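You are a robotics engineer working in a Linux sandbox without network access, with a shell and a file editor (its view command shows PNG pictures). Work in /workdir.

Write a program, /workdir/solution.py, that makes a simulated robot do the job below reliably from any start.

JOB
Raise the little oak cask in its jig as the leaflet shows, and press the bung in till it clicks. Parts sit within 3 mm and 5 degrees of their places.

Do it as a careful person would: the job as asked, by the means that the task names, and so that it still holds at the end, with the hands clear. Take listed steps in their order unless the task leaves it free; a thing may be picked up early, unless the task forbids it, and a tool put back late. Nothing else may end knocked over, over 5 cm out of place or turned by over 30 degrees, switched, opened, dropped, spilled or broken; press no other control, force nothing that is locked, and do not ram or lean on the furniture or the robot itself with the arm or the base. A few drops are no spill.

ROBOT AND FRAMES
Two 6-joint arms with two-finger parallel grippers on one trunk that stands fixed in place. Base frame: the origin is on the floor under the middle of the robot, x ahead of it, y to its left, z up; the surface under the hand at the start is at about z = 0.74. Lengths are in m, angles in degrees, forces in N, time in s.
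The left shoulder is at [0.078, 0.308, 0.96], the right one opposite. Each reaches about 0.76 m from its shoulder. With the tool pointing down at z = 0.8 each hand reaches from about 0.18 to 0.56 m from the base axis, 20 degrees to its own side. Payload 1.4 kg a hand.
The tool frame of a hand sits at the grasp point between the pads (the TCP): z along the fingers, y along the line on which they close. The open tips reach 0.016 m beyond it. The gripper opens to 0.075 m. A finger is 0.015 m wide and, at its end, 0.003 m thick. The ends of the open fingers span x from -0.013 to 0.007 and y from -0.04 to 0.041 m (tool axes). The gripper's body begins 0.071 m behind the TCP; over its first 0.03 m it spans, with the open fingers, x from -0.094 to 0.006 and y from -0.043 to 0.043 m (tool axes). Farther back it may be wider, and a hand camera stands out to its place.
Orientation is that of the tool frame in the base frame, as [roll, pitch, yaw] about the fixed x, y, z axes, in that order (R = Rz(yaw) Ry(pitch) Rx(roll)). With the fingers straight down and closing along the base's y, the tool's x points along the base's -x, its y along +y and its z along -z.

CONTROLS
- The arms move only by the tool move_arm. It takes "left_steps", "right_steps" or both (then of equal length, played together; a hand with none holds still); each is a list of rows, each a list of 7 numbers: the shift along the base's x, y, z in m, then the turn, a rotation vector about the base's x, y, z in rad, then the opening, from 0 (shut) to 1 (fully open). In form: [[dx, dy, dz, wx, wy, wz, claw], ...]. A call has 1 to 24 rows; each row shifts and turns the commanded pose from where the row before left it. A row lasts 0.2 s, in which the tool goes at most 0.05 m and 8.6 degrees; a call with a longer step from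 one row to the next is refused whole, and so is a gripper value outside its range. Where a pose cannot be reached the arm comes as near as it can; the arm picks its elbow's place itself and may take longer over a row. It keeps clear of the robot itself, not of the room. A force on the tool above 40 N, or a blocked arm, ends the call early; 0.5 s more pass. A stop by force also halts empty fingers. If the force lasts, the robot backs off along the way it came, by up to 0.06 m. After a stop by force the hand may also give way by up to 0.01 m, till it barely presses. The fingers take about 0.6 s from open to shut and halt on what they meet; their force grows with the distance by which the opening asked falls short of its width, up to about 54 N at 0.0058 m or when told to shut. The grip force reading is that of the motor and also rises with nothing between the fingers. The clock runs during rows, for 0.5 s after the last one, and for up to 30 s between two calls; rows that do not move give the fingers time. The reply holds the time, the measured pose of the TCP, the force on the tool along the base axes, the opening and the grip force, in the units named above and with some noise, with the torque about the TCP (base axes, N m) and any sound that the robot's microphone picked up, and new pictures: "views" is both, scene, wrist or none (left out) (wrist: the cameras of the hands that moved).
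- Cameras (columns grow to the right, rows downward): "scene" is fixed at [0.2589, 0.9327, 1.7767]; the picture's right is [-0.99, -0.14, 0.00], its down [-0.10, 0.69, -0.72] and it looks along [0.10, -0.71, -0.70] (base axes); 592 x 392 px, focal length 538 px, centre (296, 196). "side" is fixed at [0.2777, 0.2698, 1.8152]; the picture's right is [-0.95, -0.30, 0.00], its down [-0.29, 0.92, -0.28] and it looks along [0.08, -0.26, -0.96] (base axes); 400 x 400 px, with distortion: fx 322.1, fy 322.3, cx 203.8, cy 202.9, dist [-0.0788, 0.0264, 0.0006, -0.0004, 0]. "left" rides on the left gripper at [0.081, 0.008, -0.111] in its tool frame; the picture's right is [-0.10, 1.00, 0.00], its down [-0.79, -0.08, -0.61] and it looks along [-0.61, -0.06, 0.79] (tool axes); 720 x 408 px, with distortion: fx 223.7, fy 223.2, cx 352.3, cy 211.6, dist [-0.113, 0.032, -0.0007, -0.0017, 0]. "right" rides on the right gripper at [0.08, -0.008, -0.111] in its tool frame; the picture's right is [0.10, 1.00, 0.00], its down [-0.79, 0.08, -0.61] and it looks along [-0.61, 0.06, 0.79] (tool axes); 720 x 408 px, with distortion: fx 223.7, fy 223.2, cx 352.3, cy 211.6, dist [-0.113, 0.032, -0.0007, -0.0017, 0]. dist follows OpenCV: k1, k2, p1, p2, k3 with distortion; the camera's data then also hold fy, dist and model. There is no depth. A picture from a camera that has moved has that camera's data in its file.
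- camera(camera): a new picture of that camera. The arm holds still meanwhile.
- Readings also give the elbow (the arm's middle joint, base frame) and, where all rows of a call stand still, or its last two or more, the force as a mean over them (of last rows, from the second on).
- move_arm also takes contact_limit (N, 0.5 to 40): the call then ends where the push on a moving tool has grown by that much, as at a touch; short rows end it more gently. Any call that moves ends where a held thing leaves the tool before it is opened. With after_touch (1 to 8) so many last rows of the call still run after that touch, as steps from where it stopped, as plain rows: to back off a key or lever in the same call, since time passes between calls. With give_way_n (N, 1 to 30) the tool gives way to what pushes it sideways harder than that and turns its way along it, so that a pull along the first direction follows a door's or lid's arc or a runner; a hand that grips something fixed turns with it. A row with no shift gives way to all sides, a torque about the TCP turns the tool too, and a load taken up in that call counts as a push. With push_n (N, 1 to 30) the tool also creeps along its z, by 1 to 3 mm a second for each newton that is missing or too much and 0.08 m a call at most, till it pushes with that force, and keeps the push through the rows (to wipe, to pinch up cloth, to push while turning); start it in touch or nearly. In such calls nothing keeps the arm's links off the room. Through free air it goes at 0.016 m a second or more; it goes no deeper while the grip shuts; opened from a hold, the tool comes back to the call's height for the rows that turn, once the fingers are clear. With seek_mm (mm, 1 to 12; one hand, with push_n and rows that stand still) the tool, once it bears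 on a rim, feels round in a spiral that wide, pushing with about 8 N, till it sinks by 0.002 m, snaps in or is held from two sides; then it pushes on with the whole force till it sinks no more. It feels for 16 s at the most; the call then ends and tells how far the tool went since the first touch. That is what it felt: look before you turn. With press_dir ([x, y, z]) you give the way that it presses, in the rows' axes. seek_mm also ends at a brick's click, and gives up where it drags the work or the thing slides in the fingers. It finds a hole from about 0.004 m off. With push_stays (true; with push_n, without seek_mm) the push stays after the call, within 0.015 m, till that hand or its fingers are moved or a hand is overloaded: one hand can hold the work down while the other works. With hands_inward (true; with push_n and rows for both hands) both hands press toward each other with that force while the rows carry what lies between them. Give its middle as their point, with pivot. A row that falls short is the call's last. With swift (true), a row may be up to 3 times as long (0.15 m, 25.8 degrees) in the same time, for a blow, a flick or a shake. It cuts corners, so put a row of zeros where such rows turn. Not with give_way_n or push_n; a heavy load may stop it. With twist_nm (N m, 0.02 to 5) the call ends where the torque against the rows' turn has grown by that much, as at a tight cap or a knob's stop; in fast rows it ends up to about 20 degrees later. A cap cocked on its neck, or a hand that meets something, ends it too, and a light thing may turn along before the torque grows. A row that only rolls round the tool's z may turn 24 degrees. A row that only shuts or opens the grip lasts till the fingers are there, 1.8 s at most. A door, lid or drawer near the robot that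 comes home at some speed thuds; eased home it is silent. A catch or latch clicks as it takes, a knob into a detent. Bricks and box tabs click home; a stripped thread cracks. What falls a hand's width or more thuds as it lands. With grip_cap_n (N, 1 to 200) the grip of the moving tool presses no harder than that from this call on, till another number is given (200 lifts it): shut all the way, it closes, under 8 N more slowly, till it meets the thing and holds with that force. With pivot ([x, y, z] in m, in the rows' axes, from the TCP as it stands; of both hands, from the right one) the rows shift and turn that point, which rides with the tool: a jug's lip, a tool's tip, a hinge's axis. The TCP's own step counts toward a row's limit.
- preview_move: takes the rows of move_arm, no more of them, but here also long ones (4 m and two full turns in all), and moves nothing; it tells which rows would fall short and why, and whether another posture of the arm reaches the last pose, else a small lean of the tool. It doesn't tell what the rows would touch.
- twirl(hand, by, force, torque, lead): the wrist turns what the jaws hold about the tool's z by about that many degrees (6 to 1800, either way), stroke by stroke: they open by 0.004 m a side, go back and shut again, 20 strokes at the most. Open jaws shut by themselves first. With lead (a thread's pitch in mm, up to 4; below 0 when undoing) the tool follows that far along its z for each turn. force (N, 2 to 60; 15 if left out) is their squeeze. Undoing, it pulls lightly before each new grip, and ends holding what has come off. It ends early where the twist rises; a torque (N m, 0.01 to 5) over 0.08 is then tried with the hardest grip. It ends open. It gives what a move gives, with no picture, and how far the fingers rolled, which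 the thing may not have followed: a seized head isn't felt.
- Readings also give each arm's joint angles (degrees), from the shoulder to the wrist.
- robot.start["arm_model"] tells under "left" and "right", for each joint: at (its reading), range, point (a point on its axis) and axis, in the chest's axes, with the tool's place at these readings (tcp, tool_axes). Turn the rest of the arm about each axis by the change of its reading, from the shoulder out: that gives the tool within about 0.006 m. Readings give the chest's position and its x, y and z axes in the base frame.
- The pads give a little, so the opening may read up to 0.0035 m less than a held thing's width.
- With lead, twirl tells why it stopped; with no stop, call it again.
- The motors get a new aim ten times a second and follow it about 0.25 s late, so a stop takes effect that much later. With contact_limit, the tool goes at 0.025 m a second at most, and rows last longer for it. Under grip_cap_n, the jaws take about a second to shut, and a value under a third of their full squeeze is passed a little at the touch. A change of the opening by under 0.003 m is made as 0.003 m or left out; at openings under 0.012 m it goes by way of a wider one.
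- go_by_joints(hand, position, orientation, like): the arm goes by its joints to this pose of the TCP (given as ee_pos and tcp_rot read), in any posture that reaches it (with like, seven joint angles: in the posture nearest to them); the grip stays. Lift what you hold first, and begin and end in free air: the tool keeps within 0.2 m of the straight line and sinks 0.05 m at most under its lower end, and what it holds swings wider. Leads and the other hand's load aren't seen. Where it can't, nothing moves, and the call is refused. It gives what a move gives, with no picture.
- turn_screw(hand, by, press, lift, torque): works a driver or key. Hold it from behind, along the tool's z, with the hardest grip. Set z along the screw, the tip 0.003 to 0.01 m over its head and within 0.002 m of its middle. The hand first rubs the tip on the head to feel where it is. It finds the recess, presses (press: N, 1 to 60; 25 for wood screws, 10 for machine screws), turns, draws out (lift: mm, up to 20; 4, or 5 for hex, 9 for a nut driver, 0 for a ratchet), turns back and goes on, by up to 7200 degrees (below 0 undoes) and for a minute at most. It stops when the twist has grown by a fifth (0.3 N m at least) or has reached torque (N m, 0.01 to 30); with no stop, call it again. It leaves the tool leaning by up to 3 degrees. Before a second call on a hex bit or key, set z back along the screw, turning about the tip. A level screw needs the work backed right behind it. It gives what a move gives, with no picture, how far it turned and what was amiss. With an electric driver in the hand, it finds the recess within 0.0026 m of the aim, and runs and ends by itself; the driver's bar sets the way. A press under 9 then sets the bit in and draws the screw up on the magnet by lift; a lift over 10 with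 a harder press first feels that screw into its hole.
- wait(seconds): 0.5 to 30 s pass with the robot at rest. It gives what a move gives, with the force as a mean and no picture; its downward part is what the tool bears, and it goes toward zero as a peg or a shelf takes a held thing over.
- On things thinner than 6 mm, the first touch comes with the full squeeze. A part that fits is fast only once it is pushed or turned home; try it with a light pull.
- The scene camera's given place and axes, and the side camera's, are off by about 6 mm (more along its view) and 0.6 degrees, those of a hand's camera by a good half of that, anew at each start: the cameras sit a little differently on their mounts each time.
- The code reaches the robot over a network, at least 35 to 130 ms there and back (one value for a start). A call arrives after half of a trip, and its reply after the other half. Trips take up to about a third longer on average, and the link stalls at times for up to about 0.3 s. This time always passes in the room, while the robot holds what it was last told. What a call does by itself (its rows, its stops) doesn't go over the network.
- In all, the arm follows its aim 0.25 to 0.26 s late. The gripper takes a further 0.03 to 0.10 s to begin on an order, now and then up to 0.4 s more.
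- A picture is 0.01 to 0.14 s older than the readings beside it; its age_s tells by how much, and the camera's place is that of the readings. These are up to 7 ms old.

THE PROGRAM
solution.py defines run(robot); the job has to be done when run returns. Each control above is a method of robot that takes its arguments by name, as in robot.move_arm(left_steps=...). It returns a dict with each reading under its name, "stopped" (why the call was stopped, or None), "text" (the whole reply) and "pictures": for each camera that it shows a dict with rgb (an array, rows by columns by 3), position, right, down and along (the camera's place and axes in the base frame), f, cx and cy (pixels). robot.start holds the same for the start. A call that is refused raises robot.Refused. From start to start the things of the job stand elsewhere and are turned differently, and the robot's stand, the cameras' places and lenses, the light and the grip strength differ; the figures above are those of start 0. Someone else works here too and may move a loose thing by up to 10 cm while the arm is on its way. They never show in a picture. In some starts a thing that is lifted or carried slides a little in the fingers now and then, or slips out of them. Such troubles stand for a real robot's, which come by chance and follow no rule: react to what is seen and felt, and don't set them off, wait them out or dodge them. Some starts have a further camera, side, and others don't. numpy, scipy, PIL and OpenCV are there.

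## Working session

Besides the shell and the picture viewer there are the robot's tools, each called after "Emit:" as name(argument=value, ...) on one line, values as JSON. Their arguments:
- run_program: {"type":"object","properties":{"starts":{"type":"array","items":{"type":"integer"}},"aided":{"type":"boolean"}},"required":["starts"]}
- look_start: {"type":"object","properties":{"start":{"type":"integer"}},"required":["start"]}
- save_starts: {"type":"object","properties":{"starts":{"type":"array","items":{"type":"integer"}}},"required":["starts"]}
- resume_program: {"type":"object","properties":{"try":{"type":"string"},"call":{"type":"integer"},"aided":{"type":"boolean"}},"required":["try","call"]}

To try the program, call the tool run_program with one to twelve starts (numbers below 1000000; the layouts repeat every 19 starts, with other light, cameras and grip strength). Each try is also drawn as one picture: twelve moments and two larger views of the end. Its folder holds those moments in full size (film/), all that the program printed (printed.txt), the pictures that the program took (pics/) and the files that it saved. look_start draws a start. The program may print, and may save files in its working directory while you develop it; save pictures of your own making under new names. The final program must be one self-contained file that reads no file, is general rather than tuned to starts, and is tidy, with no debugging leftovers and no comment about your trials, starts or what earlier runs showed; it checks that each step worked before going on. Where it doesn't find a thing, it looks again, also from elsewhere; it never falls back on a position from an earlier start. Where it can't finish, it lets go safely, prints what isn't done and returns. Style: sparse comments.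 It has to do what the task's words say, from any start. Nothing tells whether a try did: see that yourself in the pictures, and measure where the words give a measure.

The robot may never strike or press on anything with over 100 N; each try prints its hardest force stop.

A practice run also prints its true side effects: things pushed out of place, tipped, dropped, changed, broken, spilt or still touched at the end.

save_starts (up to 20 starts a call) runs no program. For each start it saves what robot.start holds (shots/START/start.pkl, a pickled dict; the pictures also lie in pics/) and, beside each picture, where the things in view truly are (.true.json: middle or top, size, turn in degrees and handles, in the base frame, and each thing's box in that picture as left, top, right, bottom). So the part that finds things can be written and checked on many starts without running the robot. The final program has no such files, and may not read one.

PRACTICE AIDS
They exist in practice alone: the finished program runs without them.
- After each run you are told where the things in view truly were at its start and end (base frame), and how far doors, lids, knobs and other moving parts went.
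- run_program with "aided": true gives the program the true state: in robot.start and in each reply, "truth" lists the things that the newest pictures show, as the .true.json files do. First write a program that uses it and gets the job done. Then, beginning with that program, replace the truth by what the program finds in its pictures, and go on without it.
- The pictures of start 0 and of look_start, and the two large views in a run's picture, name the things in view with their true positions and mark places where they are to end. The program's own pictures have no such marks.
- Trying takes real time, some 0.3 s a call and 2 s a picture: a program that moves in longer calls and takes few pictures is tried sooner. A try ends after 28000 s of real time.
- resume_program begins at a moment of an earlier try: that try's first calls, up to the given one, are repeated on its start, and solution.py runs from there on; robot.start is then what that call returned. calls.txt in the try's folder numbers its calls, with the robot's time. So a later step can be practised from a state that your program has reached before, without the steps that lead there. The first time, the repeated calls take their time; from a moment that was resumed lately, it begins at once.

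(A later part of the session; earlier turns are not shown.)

```bash
cd /workdir && cat src/f_track.py src/g_hand.py src/h_room.py
```

```text
def at_origin(p):
    """Turns a shift and turn about the point p into the same motion about the origin."""
    A = np.eye(6)
    A[:3, 3:] = np.cross(p, np.eye(3)).T
    return A


def both(R):
    return np.kron(np.eye(2), R)


class Filter:
    """Everything that is estimated, as one vector with its covariance."""

    def __init__(self):
        self.x, self.P = np.zeros(0), np.zeros((0, 0))

    def add(self, sigma):
        n, k = len(self.x), len(sigma)
        self.x, self.P = np.pad(self.x, (0, k)), np.pad(self.P, (0, k))
        self.reset(slice(n, n + k), sigma)
        return slice(n, n + k)

    def reset(self, at, sigma, follows=0):
        """Begins some values anew; their errors may follow those of the others."""
        A = np.eye(len(self.x))
        A[at] = follows
        self.x[at], self.P = 0, A @ self.P @ A.T
        self.loosen(at, sigma)

    def loosen(self, at, sigma):
        self.P[at, at] += np.diag(np.square(sigma))

    def fade(self, at, keep, sigma):
        self.x[at] *= keep
        self.P[at] *= keep[:, None]
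        self.P[:, at] *= keep
        self.loosen(at, sigma * np.sqrt(1 - keep ** 2))


class Thing:
    """A part or fixture. Its pose is kept in the frame of what carries it: a hand, the jig or else the room."""

    def __init__(self, est, kind, T, sigma):
        self.est, self.kind, self.mesh = est, kind, MESH[kind]
        self.rest, self.carrier, self.play, self.at = T, None, None, est.add(sigma)
        self.seen, self.shown = 0.0, 0

    @property
    def held(self):
        return isinstance(self.carrier, Arm)

    @property
    def frame(self):
        return self.carrier.T if self.carrier else np.eye(4)

    @property
    def local(self):
        return nudge(self.rest, self.est.x[self.at])

    @property
    def T(self):
        return self.frame @ self.local

    def put(self, T, sigma, carrier=None, follows=None):
        """Sets the pose; its error may follow the motion of something in the room."""
        A = 0 if follows is None else inv(at_origin(T[:3, 3])) @ follows
        self.carrier, self.play = carrier, None
        self.rest = inv(self.frame) @ T
        self.est.reset(self.at, sigma, A)

    def seat(self, T, play, carrier):
        """Takes it to lie in a seat, which it can leave only by the given play."""
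        self.put(T, play, carrier)
        self.play = play

    def shake(self, sigma):
        """Allows for its having moved: about its origin, or while it is held about the pads and the tool's axes."""
        B = at_origin(-self.local[:3, 3] * self.held) * sigma
        self.est.P[self.at, self.at] += B @ B.T

    def stir(self):
        """Allows for what it may have done between two pictures."""
        if self.play is not None:
            self.est.fade(self.at, np.full(6, 0.9), self.play)
        else:
            self.shake(spread(0.15, 0.3) if self.held else spread([0.4, 0.4, 0.1], 0.3))

    def motion(self):
        J = self.carrier.motion() if self.carrier else np.zeros((6, len(self.est.x)))
        J[:, self.at] = at_origin(self.T[:3, 3]) @ both(self.frame[:3, :3])
        return J


class Fingers:
    kind = 'fingers'

    def __init__(self, hand):
        self.mesh, self.T, self.motion = hand_mesh(hand.width), hand.tool(), hand.motion


def pixel_gradient(lens, camera, points, T):
    """How far each edge point moves along its normal for a small motion of its body."""
    X = apply(T, points['X'])
    P = apply(inv(camera), X)
    uv = lens.pixels(P)
    G = np.stack([((lens.pixels(P + 1e-6 * e) - uv) * points['normal']).sum(1) for e in camera[:3, :3]], 1) / 1e-6
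    return np.c_[G, np.cross(X, G)], ((uv - points['uv']) * points['normal']).sum(1)


def suit(tone, uv, normal, step, beside):
    return likeness(sample(tone, uv + beside * normal) - sample(tone, uv - beside * normal), step).mean(-1)


def hunt(picture, camera, mesh, start, half, step=0.003, few=50):
    """The best shift of a mesh on a level plane, up to half each way, and how well it suits the picture there."""
    points = Scene(picture.lens, camera, [(mesh, start)]).outline(0)
    if len(points['X']) < 12:
        return 0.0, start
    points = select(points, np.linspace(0, len(points['X']) - 1, few).astype(int))
    span = np.arange(-half, half + step / 2, step)
    shifts = box(span, span, [0])
    X = apply(inv(camera) @ start, points['X']) + (shifts @ camera[:3, :3])[:, None]
    merit = suit(picture.tone, picture.lens.pixels(X.astype('f4')), points['normal'], points['step'], 2)
    return merit.max(), pose(shifts[merit.argmax()]) @ start


def search(est, hand, picture, things, others=()):
    """Moves the estimate, as far as the first thing's place is in doubt, to where the edges suit the picture best."""
    camera, rng = hand.camera(), np.random.default_rng(0)
    scene = Scene(picture.lens, camera, [(b.mesh, b.T) for b in list(things) + list(others)])
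    motions = [thing.motion() - hand.camera_motion() for thing in things]
    w, U = np.linalg.eigh(motions[0] @ est.P @ motions[0].T)
    basis = est.P @ motions[0].T @ U / np.sqrt(w + 1e-12)
    found = []
    for i, (thing, J) in enumerate(zip(things, motions)):
        points = scene.outline(i, 4.0)
        X = apply(thing.T, points['X'])
        shifts = [J[:3] @ b + np.cross(J[3:] @ b, X) for b in basis.T]
        found.append((apply(inv(camera), X), np.stack(shifts, 1) @ camera[:3, :3], points['normal'], points['step']))
    X, shifts, normal, step = map(np.concatenate, zip(*found))
    if len(X) < 10:
        return 0.0
    tries, width = np.zeros((1, 6)), 1.3
    for count, beside, few in ((3000, 4, 120), (1200, 3, 200), (600, 2, 300), (300, 1.5, 300)):
        k = slice(None, None, len(X) // few + 1)
        tries = np.r_[tries, tries[rng.integers(len(tries), size=count)] + width * rng.normal(size=(count, 6))]
        uv = picture.lens.pixels(X[k] + np.tensordot(tries, shifts[k], (1, 1)))
        tone = cv2.GaussianBlur(picture.tone, (0, 0), beside / 3)
        merit = suit(tone, uv, normal[k], step[k], beside) - 0.002 * (tries ** 2).sum(1)
        tries, width = tries[np.argsort(-merit)[:count // 60]], width * 0.35
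    est.x = est.x + basis @ tries[0]
    return merit.max()


def align(est, hand, picture, things, others=(), rough=False):
    """Corrects the estimate so that the things' edges lie on the picture's; the others only hide them."""
    x0, P = est.x.copy(), est.P
    if rough:
        search(est, hand, picture, things, others)
    for limit in (7, 4, 2.5, 2):
        bodies = list(things) + list(others)
        camera = hand.camera()
        scene = Scene(picture.lens, camera, [(b.mesh, b.T) for b in bodies])
        found, widest = [], 0
        for i, thing in enumerate(things):
            points = scene.outline(i)
            thing.points, thing.shown, thing.seen = points, len(points['X']), 0.0
            if thing.shown > 5:
                J = thing.motion() - hand.camera_motion()
                G = pixel_gradient(picture.lens, camera, points, thing.T)[0]
                doubt = np.sqrt(np.percentile(np.einsum('ni,ij,nj->n', G, J @ P @ J.T, G), 80))
                reach = min(limit, 2 + 2.5 * doubt)
                offset, suits = picture.edges(points, reach)
                thing.seen = np.average(np.minimum(2 * suits, 1) * (np.abs(offset) < 1.3), weights=points['border'] + 0.1)
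                found.append((thing, J, G, offset, suits * np.where(points['lone'], 1, 0.3), reach))
        step, total = np.zeros(len(x0)), np.zeros_like(P)
        for scale in (0.7, 0.4, 0.3):
            total, pull = np.zeros_like(P), np.zeros(len(x0))
            for thing, J, G, offset, weight, reach in found:
                w = weight / (1 + ((offset - G @ (J @ step)) / (scale * reach)) ** 2) ** 2 / (0.5 + 0.15 * reach) ** 2
                A = at_origin(thing.T[:3, 3]) * spread(0.12, 0.1)
                H = G.T @ (G * w[:, None])
                soften = inv(np.eye(6) + H @ A @ A.T)
                total += J.T @ soften @ H @ J
                pull += J.T @ soften @ G.T @ (w * offset)
            step = np.linalg.solve(np.eye(len(x0)) + P @ total, P @ pull + x0 - est.x)
        est.x = est.x + step
    after = np.linalg.solve(np.eye(len(x0)) + P @ total, P)
    est.P = (after + after.T) / 2
SAG = np.array([0, 0.04, 0, 0.22, 0.18, 0])
LONGEST_TAP = np.array([1, 0.8, 0.9, 1, 1.2, 1.5])
SLOP = np.array([0.09, 0.07, 0.07, 0.1, 0.08, 0.1])


class Hand(Arm):
    """An arm whose true place is learnt from its camera: joint offsets, sag, its stand and the camera's seat."""

    def __init__(self, robot, name, est):
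        super().__init__(robot, name)
        self.est, self.held = est, None
        self.mount = inv(self.aim) @ camera_pose(robot.start['pictures'][name])
        self.offset, self.sag, self.slop, self.stand, self.tip, self.seat = (est.add(np.array(sigma)) for sigma in (
            [0.6, 0.9, 0.6, 3, 1.5, 3], [0, 0.04, 0.06, 0.15, 0.12, 0], SLOP,
            spread([13, 4, 5], [0.3, 0.8, 0]), spread(1, 0), spread(2.6, 0.3)))
        cube = apply(self.mount, box((-0.012, 0.012), (-0.012, 0.012), (-0.024, 0)))
        self.body = BODY + [Solid(cube)]

    def read(self, reply):
        before = self.motor
        super().read(reply)
        moved = np.maximum(np.abs(self.motor - before) - 0.1, 0)
        self.est.fade(self.slop, np.exp(-moved / 15 - moved.sum() / 60 - 0.01), SLOP)

    def errors(self):
        """What is to be added to the joint angles, and the poses that go before and after the chain."""
        x, foot = self.est.x, pose(self.chain.point[0])
        angles = x[self.offset] + x[self.slop] + (SAG + x[self.sag]) * self.torque(self.q)
        return angles, foot @ twist(x[self.stand]) @ inv(foot), twist(x[self.tip])

    def tool(self, q=None):
        angles, before, after = self.errors()
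        return before @ self.chain.fk((self.q if q is None else q) + angles) @ after

    T = property(tool)

    def solve(self, T):
        angles, before, after = self.errors()
        return self.chain.ik(inv(before) @ T @ inv(after)) - angles

    def camera(self):
        return self.tool() @ self.mount @ twist(self.est.x[self.seat])

    def motion(self):
        """How the tool moves with each estimated value."""
        J, T = np.zeros((6, len(self.est.x))), self.tool()
        angles, before, _ = self.errors()
        joints = at_origin(before[:3, 3]) @ both(before[:3, :3]) @ self.chain.jacobian(self.q + angles, np.zeros(3))
        J[:, self.offset], J[:, self.slop], J[:, self.sag] = joints, joints, joints * self.torque(self.q)
        J[:, self.stand], J[:, self.tip] = at_origin(self.chain.point[0]), at_origin(T[:3, 3]) @ both(T[:3, :3])
        return J

    def camera_motion(self):
        J, T = self.motion(), self.camera()
        J[:, self.seat] = at_origin(T[:3, 3]) @ both(T[:3, :3])
        return J

    def through(self, *poses, step=0.008, **options):
        """Goes along straight lines from pose to pose, in rows of about that length."""
        path = []
        for a, b in zip((self.tool(),) + poses, poses):
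            v = gap(a, b)
            path += list(self.solve(nudge(a, v * eased(int(max(norm(v[:3]) / step, norm(v[3:]) / 0.04)) + 2)[:, None])))
        if self.chain.margin(np.array(path)).min() < 0.3:
            raise Halted('a pose was out of reach')
        return self.follow(path, **options)

    def trim(self, goal, weights, at=np.eye(4), tries=7):
        """Taps the joints till the weighted miss of a frame that rides with the tool is below one.

        Returns the number of taps.
        """
        choices = (np.arange(1, 64)[:, None] >> np.arange(6)) & 1
        for taps in range(tries):
            miss = weights @ gap(self.tool() @ at, goal)
            J = weights @ self.chain.jacobian(self.q, (self.chain.fk(self.q) @ at)[:3, 3])
            A = J * choices[:, None]
            steps = np.linalg.solve(A.transpose(0, 2, 1) @ A + 0.2 * np.eye(6), (miss @ A)[..., None])[..., 0]
            scatter = choices * (SCATTER + 0.15 * np.abs(steps)) * norm(J, axis=0)
            left = norm(miss - steps @ J.T, axis=1)
            cost = np.where(left < 0.75 * norm(miss), left ** 2 + 0.5 * (scatter ** 2).sum(1), np.inf)
            if norm(miss) < 1 or cost.min() == np.inf:
                return taps
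            step = steps[cost.argmin()] * choices[cost.argmin()]
            self.tap(step / max(np.abs(step / LONGEST_TAP).max(), 1))
        return tries


def eased(count):
    t = np.linspace(0, 1, count + 1)[1:]
    return 0.5 * t + 0.5 * t * t * (3 - 2 * t)
class Solid:
    """A convex piece of the hand or of what it holds, in the tool's frame."""

    def __init__(self, points):
        hull = ConvexHull(points)
        self.corners = hull.points[hull.vertices]
        self.planes = np.unique(hull.equations.round(5), axis=0).astype('f4')
        self.middle = self.corners.mean(0)
        self.size = norm(self.corners - self.middle, axis=1).max()

    def distance(self, tools, points, far, floor):
        """How far it is from the floor and from the points at each pose of the tool; below zero it cuts them."""
        out = np.minimum((tools[:, 2, :3] @ self.corners.T).min(1) + tools[:, 2, 3] - floor, far)
        middle = tools[:, :3, :3] @ self.middle + tools[:, :3, 3]
        i, j = np.nonzero(cdist(middle, points) < self.size + far)
        local = np.einsum('nab,na->nb', tools[i, :3, :3], points[j] - tools[i, :3, 3])
        np.minimum.at(out, i, (local @ self.planes[:, :3].T + self.planes[:, 3]).max(1))
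        return out


def finger_solids(width, first=0):
    outline = finger_outline(width)
    return [Solid(outline[a:b].reshape(-1, 3) * (1, side, 1)) for a, b in [(0, 3), (2, 4), (3, 5)][first:]
            for side in (1, -1)]


BODY = [Solid(box(*np.array(spans) * MM)) for spans in [
    ((-94, 13), (-57, 57), (-105, -57)), ((-82, -6), (-40, 40), (-215, -105)), ((-10, 88), (-14, 14), (-127, -111))]]


def crust(things):
    """Points on the things, about 5 mm apart, for the hand to keep clear of."""
    points = np.vstack([apply(t.T, t.mesh.dots) for t in things] + [np.zeros((1, 3))])
    return points[points[:, 2] > TABLE_Z + 0.006]


def clearance(solids, tools, points, far=0.03, floor=TABLE_Z):
    tools = np.reshape(tools, (-1, 4, 4))
    return np.min([s.distance(tools, points, far, floor) for s in solids], 0)


def skeleton(chain, q):
    """Points along the forearm, the hand and its camera."""
    T, joints, _ = chain.frames(q)
    ends = [joints[..., 2, :], joints[..., 3, :]] + [T[..., :3, :3] @ p + T[..., :3, 3] for p in np.array(
        [(-0.044, 0, -0.19), (-0.044, 0, -0.08), (0, 0, -0.02), (0.05, 0, -0.118)])]
    return np.stack([a + (b - a) * t for a, b in zip(ends, ends[1:]) for t in (0.25, 0.5, 0.75, 1)], -2)


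def between(a, b, step):
    n = int(np.ceil(np.abs(b - a).max() / step)) + 1
    return a + (b - a) * np.linspace(0, 1, n + 1)[1:, None]
```

```bash
cd /workdir && cat src/i_bench.py src/j_move.py src/k_grip.py
```

```text
KIT = {'jig': 1, 'rack': 2, 'head': 1, 'bottom': 1, 'small hoop': 2, 'large hoop': 2, 'bung': 1}
LOOSE = ('head', 'bottom', 'small hoop', 'large hoop', 'bung')
YAWS = {'jig': range(-40, 50, 20), 'rack': (-3, 0, 3)}


def rib_turn(picture, camera, T):
    """The turn that lines the bottom up with the way its rib and grain run in the picture."""
    span = np.arange(-27, 28) * MM
    X = box(span, span, [0.026]).reshape(len(span), len(span), 3)
    gx, gy = np.gradient(sample(picture.tone, picture.lens.pixels(apply(inv(camera) @ T, X)))[..., 0])
    return np.angle(((gx + 1j * gy) ** 2)[norm(X[..., :2], axis=2) < 0.027].sum(), deg=True) / 2


def in_sight(picture, camera, thing):
    """Whether the thing lies in the picture and shows a fair part of its outline."""
    inside = picture.lens.inside(picture.lens.pixels(apply(inv(camera) @ thing.T, thing.mesh.dots)), 2)
    alone = Scene(picture.lens, camera, [(thing.mesh, thing.T)]).outline(0)
    return inside.mean() > 0.8 and thing.shown > max(0.4 * len(alone['X']), 10)


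class Failed(Exception):
    """The job cannot go on."""


class Setback(Exception):
    """A step has not worked out, but may be tried again."""


class Bench:
    """Both hands and all things on the table, as far as they are known."""

    def __init__(self, robot):
        self.est, self.things = Filter(), []
        self.left, self.right = Hand(robot, 'left', self.est), Hand(robot, 'right', self.est)

    def other(self, hand):
        return self.left if hand is self.right else self.right

    def all(self, kind):
        return [thing for thing in self.things if thing.kind == kind]

    def hiding(self, hand, things=()):
        return [Fingers(hand), Fingers(self.other(hand))] + [t for t in self.things if t not in things]

    def look(self, hand, rough=False):
        """Takes a picture and brings everything in it up to date."""
        picture = hand.photo()
        self.update(hand, picture, self.things, rough)
        return picture

    def watch(self, hand, *things):
        """Looks, allowing that these things, and what the hand holds, may have moved."""
        things = [t for t in (hand.held,) + things if t]
        for thing in things:
            thing.stir()
        picture = self.look(hand)
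        for thing in things:
            if thing.seen < 0.65 and thing.shown > 15:
                self.regain(hand, picture, thing, spread([3, 0.7, 3], [2, 4, 2]) if thing.held else spread(2, 3))
        return picture

    def regain(self, hand, picture, thing, sigma):
        """Takes it that a thing has moved by about that much, if this explains the picture better."""
        saved = self.est.x.copy(), self.est.P.copy(), thing.seen, thing.shown
        thing.shake(sigma)
        self.update(hand, picture, [thing], rough=True)
        if thing.seen < max(saved[2] + 0.1, 0.45) or thing.shown < 0.6 * saved[3]:
            self.est.x, self.est.P, thing.seen, thing.shown = saved
        else:
            note('regained', thing.kind, saved[2], thing.seen, (self.est.x - saved[0])[thing.at] / spread(1, 1))

    def update(self, hand, picture, things, rough=False):
        align(self.est, hand, picture, things, self.hiding(hand, things), rough)

    def vacant(self, mesh, T):
        """Whether a thing could lie there, given the others on the table."""
        own = ConvexHull(apply(T, mesh.dots)[:, :2])
        for other in self.things:
            if not other.held:
                inside = (apply(other.T, other.mesh.dots)[:, :2] @ own.equations[:, :2].T + own.equations[:, 2]).max(1)
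                if inside.min() < -0.012 or norm((other.T - T)[:2, 3]) < 0.04:
                    return False
        return True

    def find(self, hand, picture, kind, around, tiles):
        """Looks for a thing of that kind on the table near a place."""
        camera, mesh = hand.camera(), STOCKED if kind == 'rack' else MESH[kind]
        height = TABLE_Z + JIG_HEIGHT * (kind == 'jig')
        offsets = box(*[(np.arange(n) - (n - 1) / 2) * 0.11 for n in tiles], [0])
        found = [hunt(picture, camera, mesh, pose(np.r_[around, height] + offset, turn('z', yaw)), 0.055)
                 for offset in offsets for yaw in YAWS.get(kind, [0])]
        found = [T for merit, T in sorted(found, key=lambda f: -f[0]) if merit > 0.33 and self.vacant(mesh, T)]
        for T in found[:3]:
            yaws = range(-8, 9, 2) if kind in YAWS else [rib_turn(picture, camera, T) if kind == 'bottom' else 0]
            T = max((hunt(picture, camera, mesh, T @ pose(R=turn('z', yaw)), 0.004, 0.001, 200) for yaw in yaws),
                    key=lambda f: f[0])[1]
            options = [('long rack', PITCH / 2), ('long rack', -PITCH / 2), ('short rack', 0)]
            for name, shift in options if kind == 'rack' else [(kind, 0)]:
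                saved = self.est.x.copy(), self.est.P.copy()
                new = self.suppose(name, T @ pose((0, shift, 0)))
                self.update(hand, picture, new + self.things)
                in_view = all(in_sight(picture, hand.camera(), t) for t in new)
                if in_view and min(t.seen for t in new) > (0.45 if kind == 'rack' else 0.6):
                    self.things += new
                    return True
                self.est.x, self.est.P = saved
                if not in_view:
                    break
        return False

    def suppose(self, kind, T):
        things = [Thing(self.est, kind, T, spread([40, 40, 0], [0, 0, 5]))]
        for slot in SLOTS.get(kind, []):
            things.append(Thing(self.est, 'stave', T @ slot, np.zeros(6)))
            things[-1].put(T @ slot, spread([1, 1, 0.2], [0.3, 0.6, 2]), follows=things[0].motion())
        return things

    def missing(self):
        return [kind for kind, count in KIT.items() if sum(kind in t.kind for t in self.things) < count]

    def scan(self, hand, picture, y):
        """Adds the parts of the kit that a picture shows."""
        align(self.est, hand, picture, [Fingers(hand)], rough=True)
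        if self.things:
            self.update(hand, picture, self.things, rough=True)
            self.things = [t for t in self.things if t.kind not in LOOSE or t.carrier or t.seen > 0.3
                           or not in_sight(picture, hand.camera(), t)]
        for kind in self.missing():
            while kind in self.missing() and self.find(hand, picture, kind, (0.47, y), (4, 3)):
                pass
            if not self.things:
                return
ROOM = 0.018


def grasp(top, yaw, lean, depth):
    """Tool pose with the pads centred on the point top and reaching that far below it."""
    outline = finger_outline(0)
    corners = np.r_[outline[2::-1, 0], outline[:3, 1]] @ downward(0, lean).T
    edge = np.vstack([np.linspace(a, b, 30) for a, b in zip(corners, corners[1:])])
    level = edge[:, 2].min() + depth
    touching = edge[edge[:, 2] <= level, 0]
    return pose(top, turn('z', yaw)) @ pose((-(touching.min() + touching.max()) / 2, 0, -level), downward(0, lean))


class Mover(Bench):
    """Plans and makes the moves through free air."""

    def obstacles(self, but=None):
        return crust([t for t in self.things if t is not but and not t.held])

    def strain(self, hand, tools, width, points, tight=0.005):
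        """How awkward each tool pose is: near the end of the arm's reach or near things. Infinite if it cannot be."""
        shape, tools = tools.shape[:-2], tools.reshape(-1, 4, 4)
        q = hand.solve(tools)
        slack = np.nan_to_num([(hand.chain.margin(q) - 2) / 10, (q[:, 2] - 26) / 20, (78 - abs(q[:, 4] - 90)) / 25,
                               q[:, 0] * 0 + 1, q[:, 0] * 0 + 1], nan=-1)
        ok = slack.min(0) > 0
        if ok.any():
            slack[3, ok] = clearance(finger_solids(width), tools[ok], points, tight) / tight
            slack[4, ok] = (clearance(hand.body, tools[ok], points, 0.02) - 0.004) / 0.014
        cost = (np.maximum(1 - slack, 0) ** 2).sum(0) + 0.05 * ((q[:, 4] - 90) ** 2 + 0.3 * q[:, 5] ** 2) / 50 ** 2
        return np.where(slack.min(0) > 0, cost, np.inf).reshape(shape)

    def route(self, hand, goal):
        """Postures to pass through so that the hand and its load keep clear of everything."""
        solids = hand.body + finger_solids(max(hand.width, hand.opening))
        if hand.held:
            solids.append(Solid(apply(hand.held.local, hand.held.mesh.dots)))
        points, other = self.obstacles(), self.other(hand)
        bones, ends, rng = skeleton(other.chain, other.q), np.array([hand.q, goal]), np.random.default_rng(0)

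        def room(path):
            apart = cdist(skeleton(hand.chain, path).reshape(-1, 3), bones).reshape(len(path), -1).min(1)
            return np.minimum(clearance(solids, hand.tool(path), points, ROOM + 0.002, TABLE_Z + 0.022), apart - 0.11)

        def free(a, b, wanted):
            path = between(a, b, 1.5)
            need = (at_ends - 0.002 + 0.0007 * np.abs(path[:, None] - ends).max(2)).min(1)
            return (room(path) > np.minimum(need, wanted)).all()

        def exits(q, wanted):
            moves = rng.uniform(-1, 1, (300, 6)) * [0.09, 0.08, 0.08, 0.25, 0.25, 0.25] + [-0.06, 0, 0.07, 0, 0, 0]
            tools = nudge(hand.tool(q), moves * rng.uniform(0.15, 1.5, (300, 1)))
            near = hand.solve(tools)
            near = np.r_[[q], near[(hand.chain.margin(near) > 3) & (near[:, 2] > 26) & (tools[:, 0, 3] > 0.24)][:90]]
            return near[room(near) > wanted][:30]

        at_ends = room(ends)
        for wanted in ROOM, 0.7 * ROOM, 0.45 * ROOM:
            if free(*ends, wanted):
                return ends
            nodes = np.vstack([ends] + [exits(q, wanted) for q in ends])
            length, tried = cdist(*[nodes * [2, 2, 1.5, 1, 1, 0.5]] * 2) + 8, np.eye(len(nodes), dtype=bool)
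            for _ in range(400):
                way, before = [1], dijkstra(length, indices=0, return_predecessors=True)[1]
                while way[0] > 0:
                    way.insert(0, before[way[0]])
                if way[0] < 0:
                    break
                for a, b in zip(way, way[1:]):
                    if not (tried[a, b] or free(nodes[a], nodes[b], wanted)):
                        length[a, b] = length[b, a] = np.inf
                        break
                    tried[a, b] = True
                else:
                    return nodes[way]
        raise Halted('no clear way')

    def travel(self, hand, T, **options):
        goal = hand.solve(T)
        if hand.chain.margin(goal) < 1:
            raise Halted('a pose was out of reach')
        way, path = self.route(hand, goal), []
        for a, b in zip(way, way[1:]):
            if np.abs(b - a).max() > 0:
                length = norm(np.diff(hand.tool(between(a, b, 3))[:, :3, 3], axis=0), axis=1).sum()
                path += list(a + (b - a) * eased(int(max(length / 0.028, np.abs(b - a).max() / 5.5)) + 3)[:, None])
        if path:
            hand.follow(path, **options)

    def park(self, hand):
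        shoulder = hand.chain.point[0]
        T = pose(shoulder + (0.25, 0.4 * shoulder[1], 0.1), downward(60 * shoulder[1], 12))
        if norm(gap(hand.tool(), T)[:3]) > 0.05:
            self.travel(hand, T, rest=0)

    def view(self, hand, at, distance, heading=0, elevation=60):
        """Goes to where the hand's camera has a clear sight of a point, from about that direction."""
        options = box(range(-90, 91, 10), range(35, 86, 5), (12, 20, 28), np.array([0.85, 1, 1.15]) * distance)
        tools = np.array([pose(at - d * downward(h, 90 - e)[:, 2], downward(h, 90 - e - up)) for h, e, up, d in options])
        tools = tools @ pose(-hand.mount[:3, 3])
        wanted = (((options - (heading, elevation, 20, distance)) / (60, 25, 25, 0.4 * distance)) ** 2).sum(1)
        cost = wanted + self.strain(hand, tools, OPEN, self.obstacles(), 0.025)
        self.travel(hand, tools[cost.argmin()])

    def inspect(self, hand, x, y, distance, turn_by, elevation):
        self.view(hand, np.array([x, y, TABLE_Z]), distance, turn_by + 90 * (y - hand.chain.point[0, 1]), elevation)
        self.scan(hand, hand.photo(), y)

    def survey(self, thorough=True):
        """Looks the table over till the whole kit is found, from other sides where the first looks do not do."""
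        for hand in self.left, self.right:
            self.park(hand)
        for turn_by, elevation, x in (0, 62, 0.45), (20, 72, 0.5), (-20, 60, 0.4), (0, 80, 0.58):
            for hand, places in (self.right, (-0.06, -0.26, -0.44)), (self.left, (0.02, 0.18, 0.33)):
                for y in places:
                    if thorough or self.missing():
                        self.inspect(hand, x, y, 0.42, turn_by, elevation)
                self.park(hand)
            thorough = False
        if self.missing():
            raise Failed('could not find: ' + ', '.join(self.missing()))

    def seek(self, hand, thing):
        """Finds a thing again that is no longer where it was."""
        if thing.kind == 'stave':
            self.view(hand, thing.T[:3, 3] + (0, 0, 0.06), 0.3, 0, 50)
            self.watch(hand, thing)
            if thing.seen < 0.6:
                raise Failed('a stave has got away')
            return
        self.things.remove(thing)
        for turn_by, elevation in (0, 68), (25, 60), (-25, 75):
            if self.missing():
                self.inspect(hand, *thing.T[:2, 3], 0.36, turn_by, elevation)
        if self.missing():
            self.survey(False)
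class Ways:
    """Ways out of a seat: for each, a few poses of the thing from seated to free, and its drawback."""

    def __init__(self, poses, drawback=0):
        self.poses, self.drawback = np.array(poses), np.zeros(len(poses)) + drawback


def level_ways(yaws, *heights):
    return Ways([[pose((0, 0, h * MM), turn('z', yaw)) for h in heights] for yaw in yaws])


def within(T, shift_mm, turn_deg):
    """Weights that make a miss of the given size along the axes of T count as one."""
    return both(T[:3, :3].T) / spread(shift_mm, turn_deg)[:, None]


def offset(seat, T):
    """Shift in mm and turn in degrees of a pose against its seat, along the seat's axes."""
    return gap(np.eye(4), inv(seat) @ T) / spread(1, 1)


def slant(seat, T):
    return np.degrees(np.arccos(min(seat[:3, 2] @ T[:3, 2], 1)))


class Hold:
    """How a kind of thing is held: the possible tool poses on it, the opening to come with, and the squeeze."""

    def __init__(self, grips, drawback, opening, width, force, leeway=2):
        self.grips, self.drawback = np.array(grips), np.array(drawback)
        self.opening, self.width, self.force, self.leeway = opening * MM, width * MM, force, leeway

    def fits(self, width):
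        return abs(width - self.width) < min(0.0035, 0.85 * self.width)


class Handler(Mover):
    """Takes things up, sets them down and presses on them."""

    def effort(self, hand, seat, ways, grips, opening, points):
        """For each grip, the strain of the best of the ways, and which way that is."""
        cost = self.strain(hand, (seat @ ways.poses)[:, :, None] @ grips, opening, points).max(1)
        cost += ways.drawback[:, None]
        return cost.min(0), cost.argmin(0)

    def settle(self, hand, goal, tolerance, things, rounds=3):
        """Looks and trims till the held thing, or else the tool, is at goal()."""
        for turns in range(rounds + 1):
            self.watch(hand, *things)
            if turns == rounds or not hand.trim(goal(), tolerance, hand.held.local if hand.held else np.eye(4)):
                return

    def lower(self, hand, goal, stairs, things=()):
        """Brings the held thing down to goal(stair) stair by stair, setting it right on each."""
        thing = hand.held
        for stair, tolerance, rounds in stairs:
            if norm(gap(thing.T, goal(stair))[:3]) > 0.014:
                hand.through(goal(stair) @ inv(thing.local))
            self.settle(hand, lambda: goal(stair), within(goal(stair), tolerance, [1.3, 1.3, 2]), things, rounds)
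            note('stair', stair, offset(goal(stair), thing.T), thing.seen)
            self.make_sure(hand)

    def take(self, hand, thing, way, grip, hold):
        """Grips a thing and lifts it along a way."""
        hand.opening = hold.opening
        self.travel(hand, thing.T @ way[2] @ grip)
        self.watch(hand, thing)
        for T, tolerance, rounds in (way[1], [4, 4, 6], 1), (way[0], [1.8, 1.8, hold.leeway], 3):
            if thing.seen < 0.4:
                hand.through(thing.T @ way[2] @ grip)
                self.seek(hand, thing)
                raise Setback('it has been moved')
            hand.through(thing.T @ T @ grip)
            self.settle(hand, lambda: thing.T @ T @ grip, within(thing.T, tolerance, 2.5), [thing], rounds)
        miss = offset(hand.T, thing.T @ way[0] @ grip) * [1, 0, 1, 0, 1, 0]
        if norm(miss[:3]) > 2 + hold.leeway:
            hand.through(thing.T @ way[2] @ grip)
            raise Setback('the fingers do not get to their place')
        hand.relax()
        hand.fingers(0, grip_cap_n=hold.force)
        hand.fingers(0)
        note('grip', thing.kind, miss, hand.width)
        hand.held, hand.hold, thing.home = thing, hold, thing.T
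        thing.put(hand.T @ twist(miss * spread(1, 1)) @ inv(grip), np.zeros(6), hand)
        thing.shake(spread([1.5, 0.7, 1], [1.5, 1.5, 2]))
        if not hold.fits(hand.width):
            raise Setback('the grip has missed')
        for T in thing.home @ way[1 if thing.kind == 'stave' else 2:] @ inv(thing.local):
            hand.through(T)
            if norm(gap(hand.T, T)[:3]) > 0.012:
                hand.through(thing.home @ way[0] @ inv(thing.local))
                self.release(hand, 0, spread(2, 2))
                hand.through(T)
                raise Setback('it is jammed')
        self.check(hand)

    def check(self, hand):
        thing = hand.held
        thing.shake(spread(0.5, 1))
        self.watch(hand)
        note('held', thing.kind, thing.seen, thing.shown, hand.width, gap(np.eye(4), inv(thing.local)) / spread(1, 1))
        self.make_sure(hand)

    def make_sure(self, hand):
        if not hand.hold.fits(hand.width) or hand.held.seen < 0.35:
            raise Setback('it is not in the fingers as it should be')

    def release(self, hand, drop, sigma):
        """Lets go of the held thing, which is to fall by about that much."""
        thing = hand.held
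        hand.relax()
        hand.fingers(hand.hold.opening)
        T, motion = raised(thing.T, -drop), thing.motion()
        hand.held = None
        thing.put(T, sigma, follows=motion)

    def touch(self, spot, yaws, things):
        """Sets the shut fingertips just above a spot, given by spot(), and returns the hand."""
        tips = np.array([grasp(np.zeros(3), yaw, lean, 0) for yaw, lean in box(yaws, range(15, 51, 5))])
        ways, hands = level_ways([0], 5, 30), [self.left, self.right]
        cost = np.array([self.effort(h, pose(spot()), ways, tips, 0, self.obstacles())[0] for h in hands])
        if cost.min() == np.inf:
            raise Failed('a part that has to be pressed is out of reach')
        hand, tip = hands[cost.min(1).argmin()], tips[cost.min(0).argmin()]
        note('touch', hand.name, cost.min(), np.degrees(np.arccos(-tip[2, 2])))
        self.park(self.other(hand))
        hand.fingers(0, grip_cap_n=54)
        self.travel(hand, raised(pose(spot()), 0.025) @ tip)
        self.watch(hand, *things)
        hand.through(raised(pose(spot()), 0.006) @ tip)
        self.settle(hand, lambda: raised(pose(spot()), 0.003) @ tip, within(np.eye(4), [1, 1, 2.5], 4), things, 2)
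        return hand

    def recover(self):
        """After a setback, finds again what a hand has lost."""
        for hand in self.left, self.right:
            thing = hand.held
            if thing and not hand.hold.fits(hand.width):
                self.release(hand, 0, spread(5, 5))
                hand.through(raised(hand.T, 0.04))
                note('dropped', thing.kind, thing.T[:3, 3] * 1000, thing.home[:3, 3] * 1000)
                thing.put(thing.home, spread([3, 3, 0.2], [1, 1, 4]))
                self.seek(hand, thing)
            elif thing:
                hand.through(raised(hand.T, 0.03))
```

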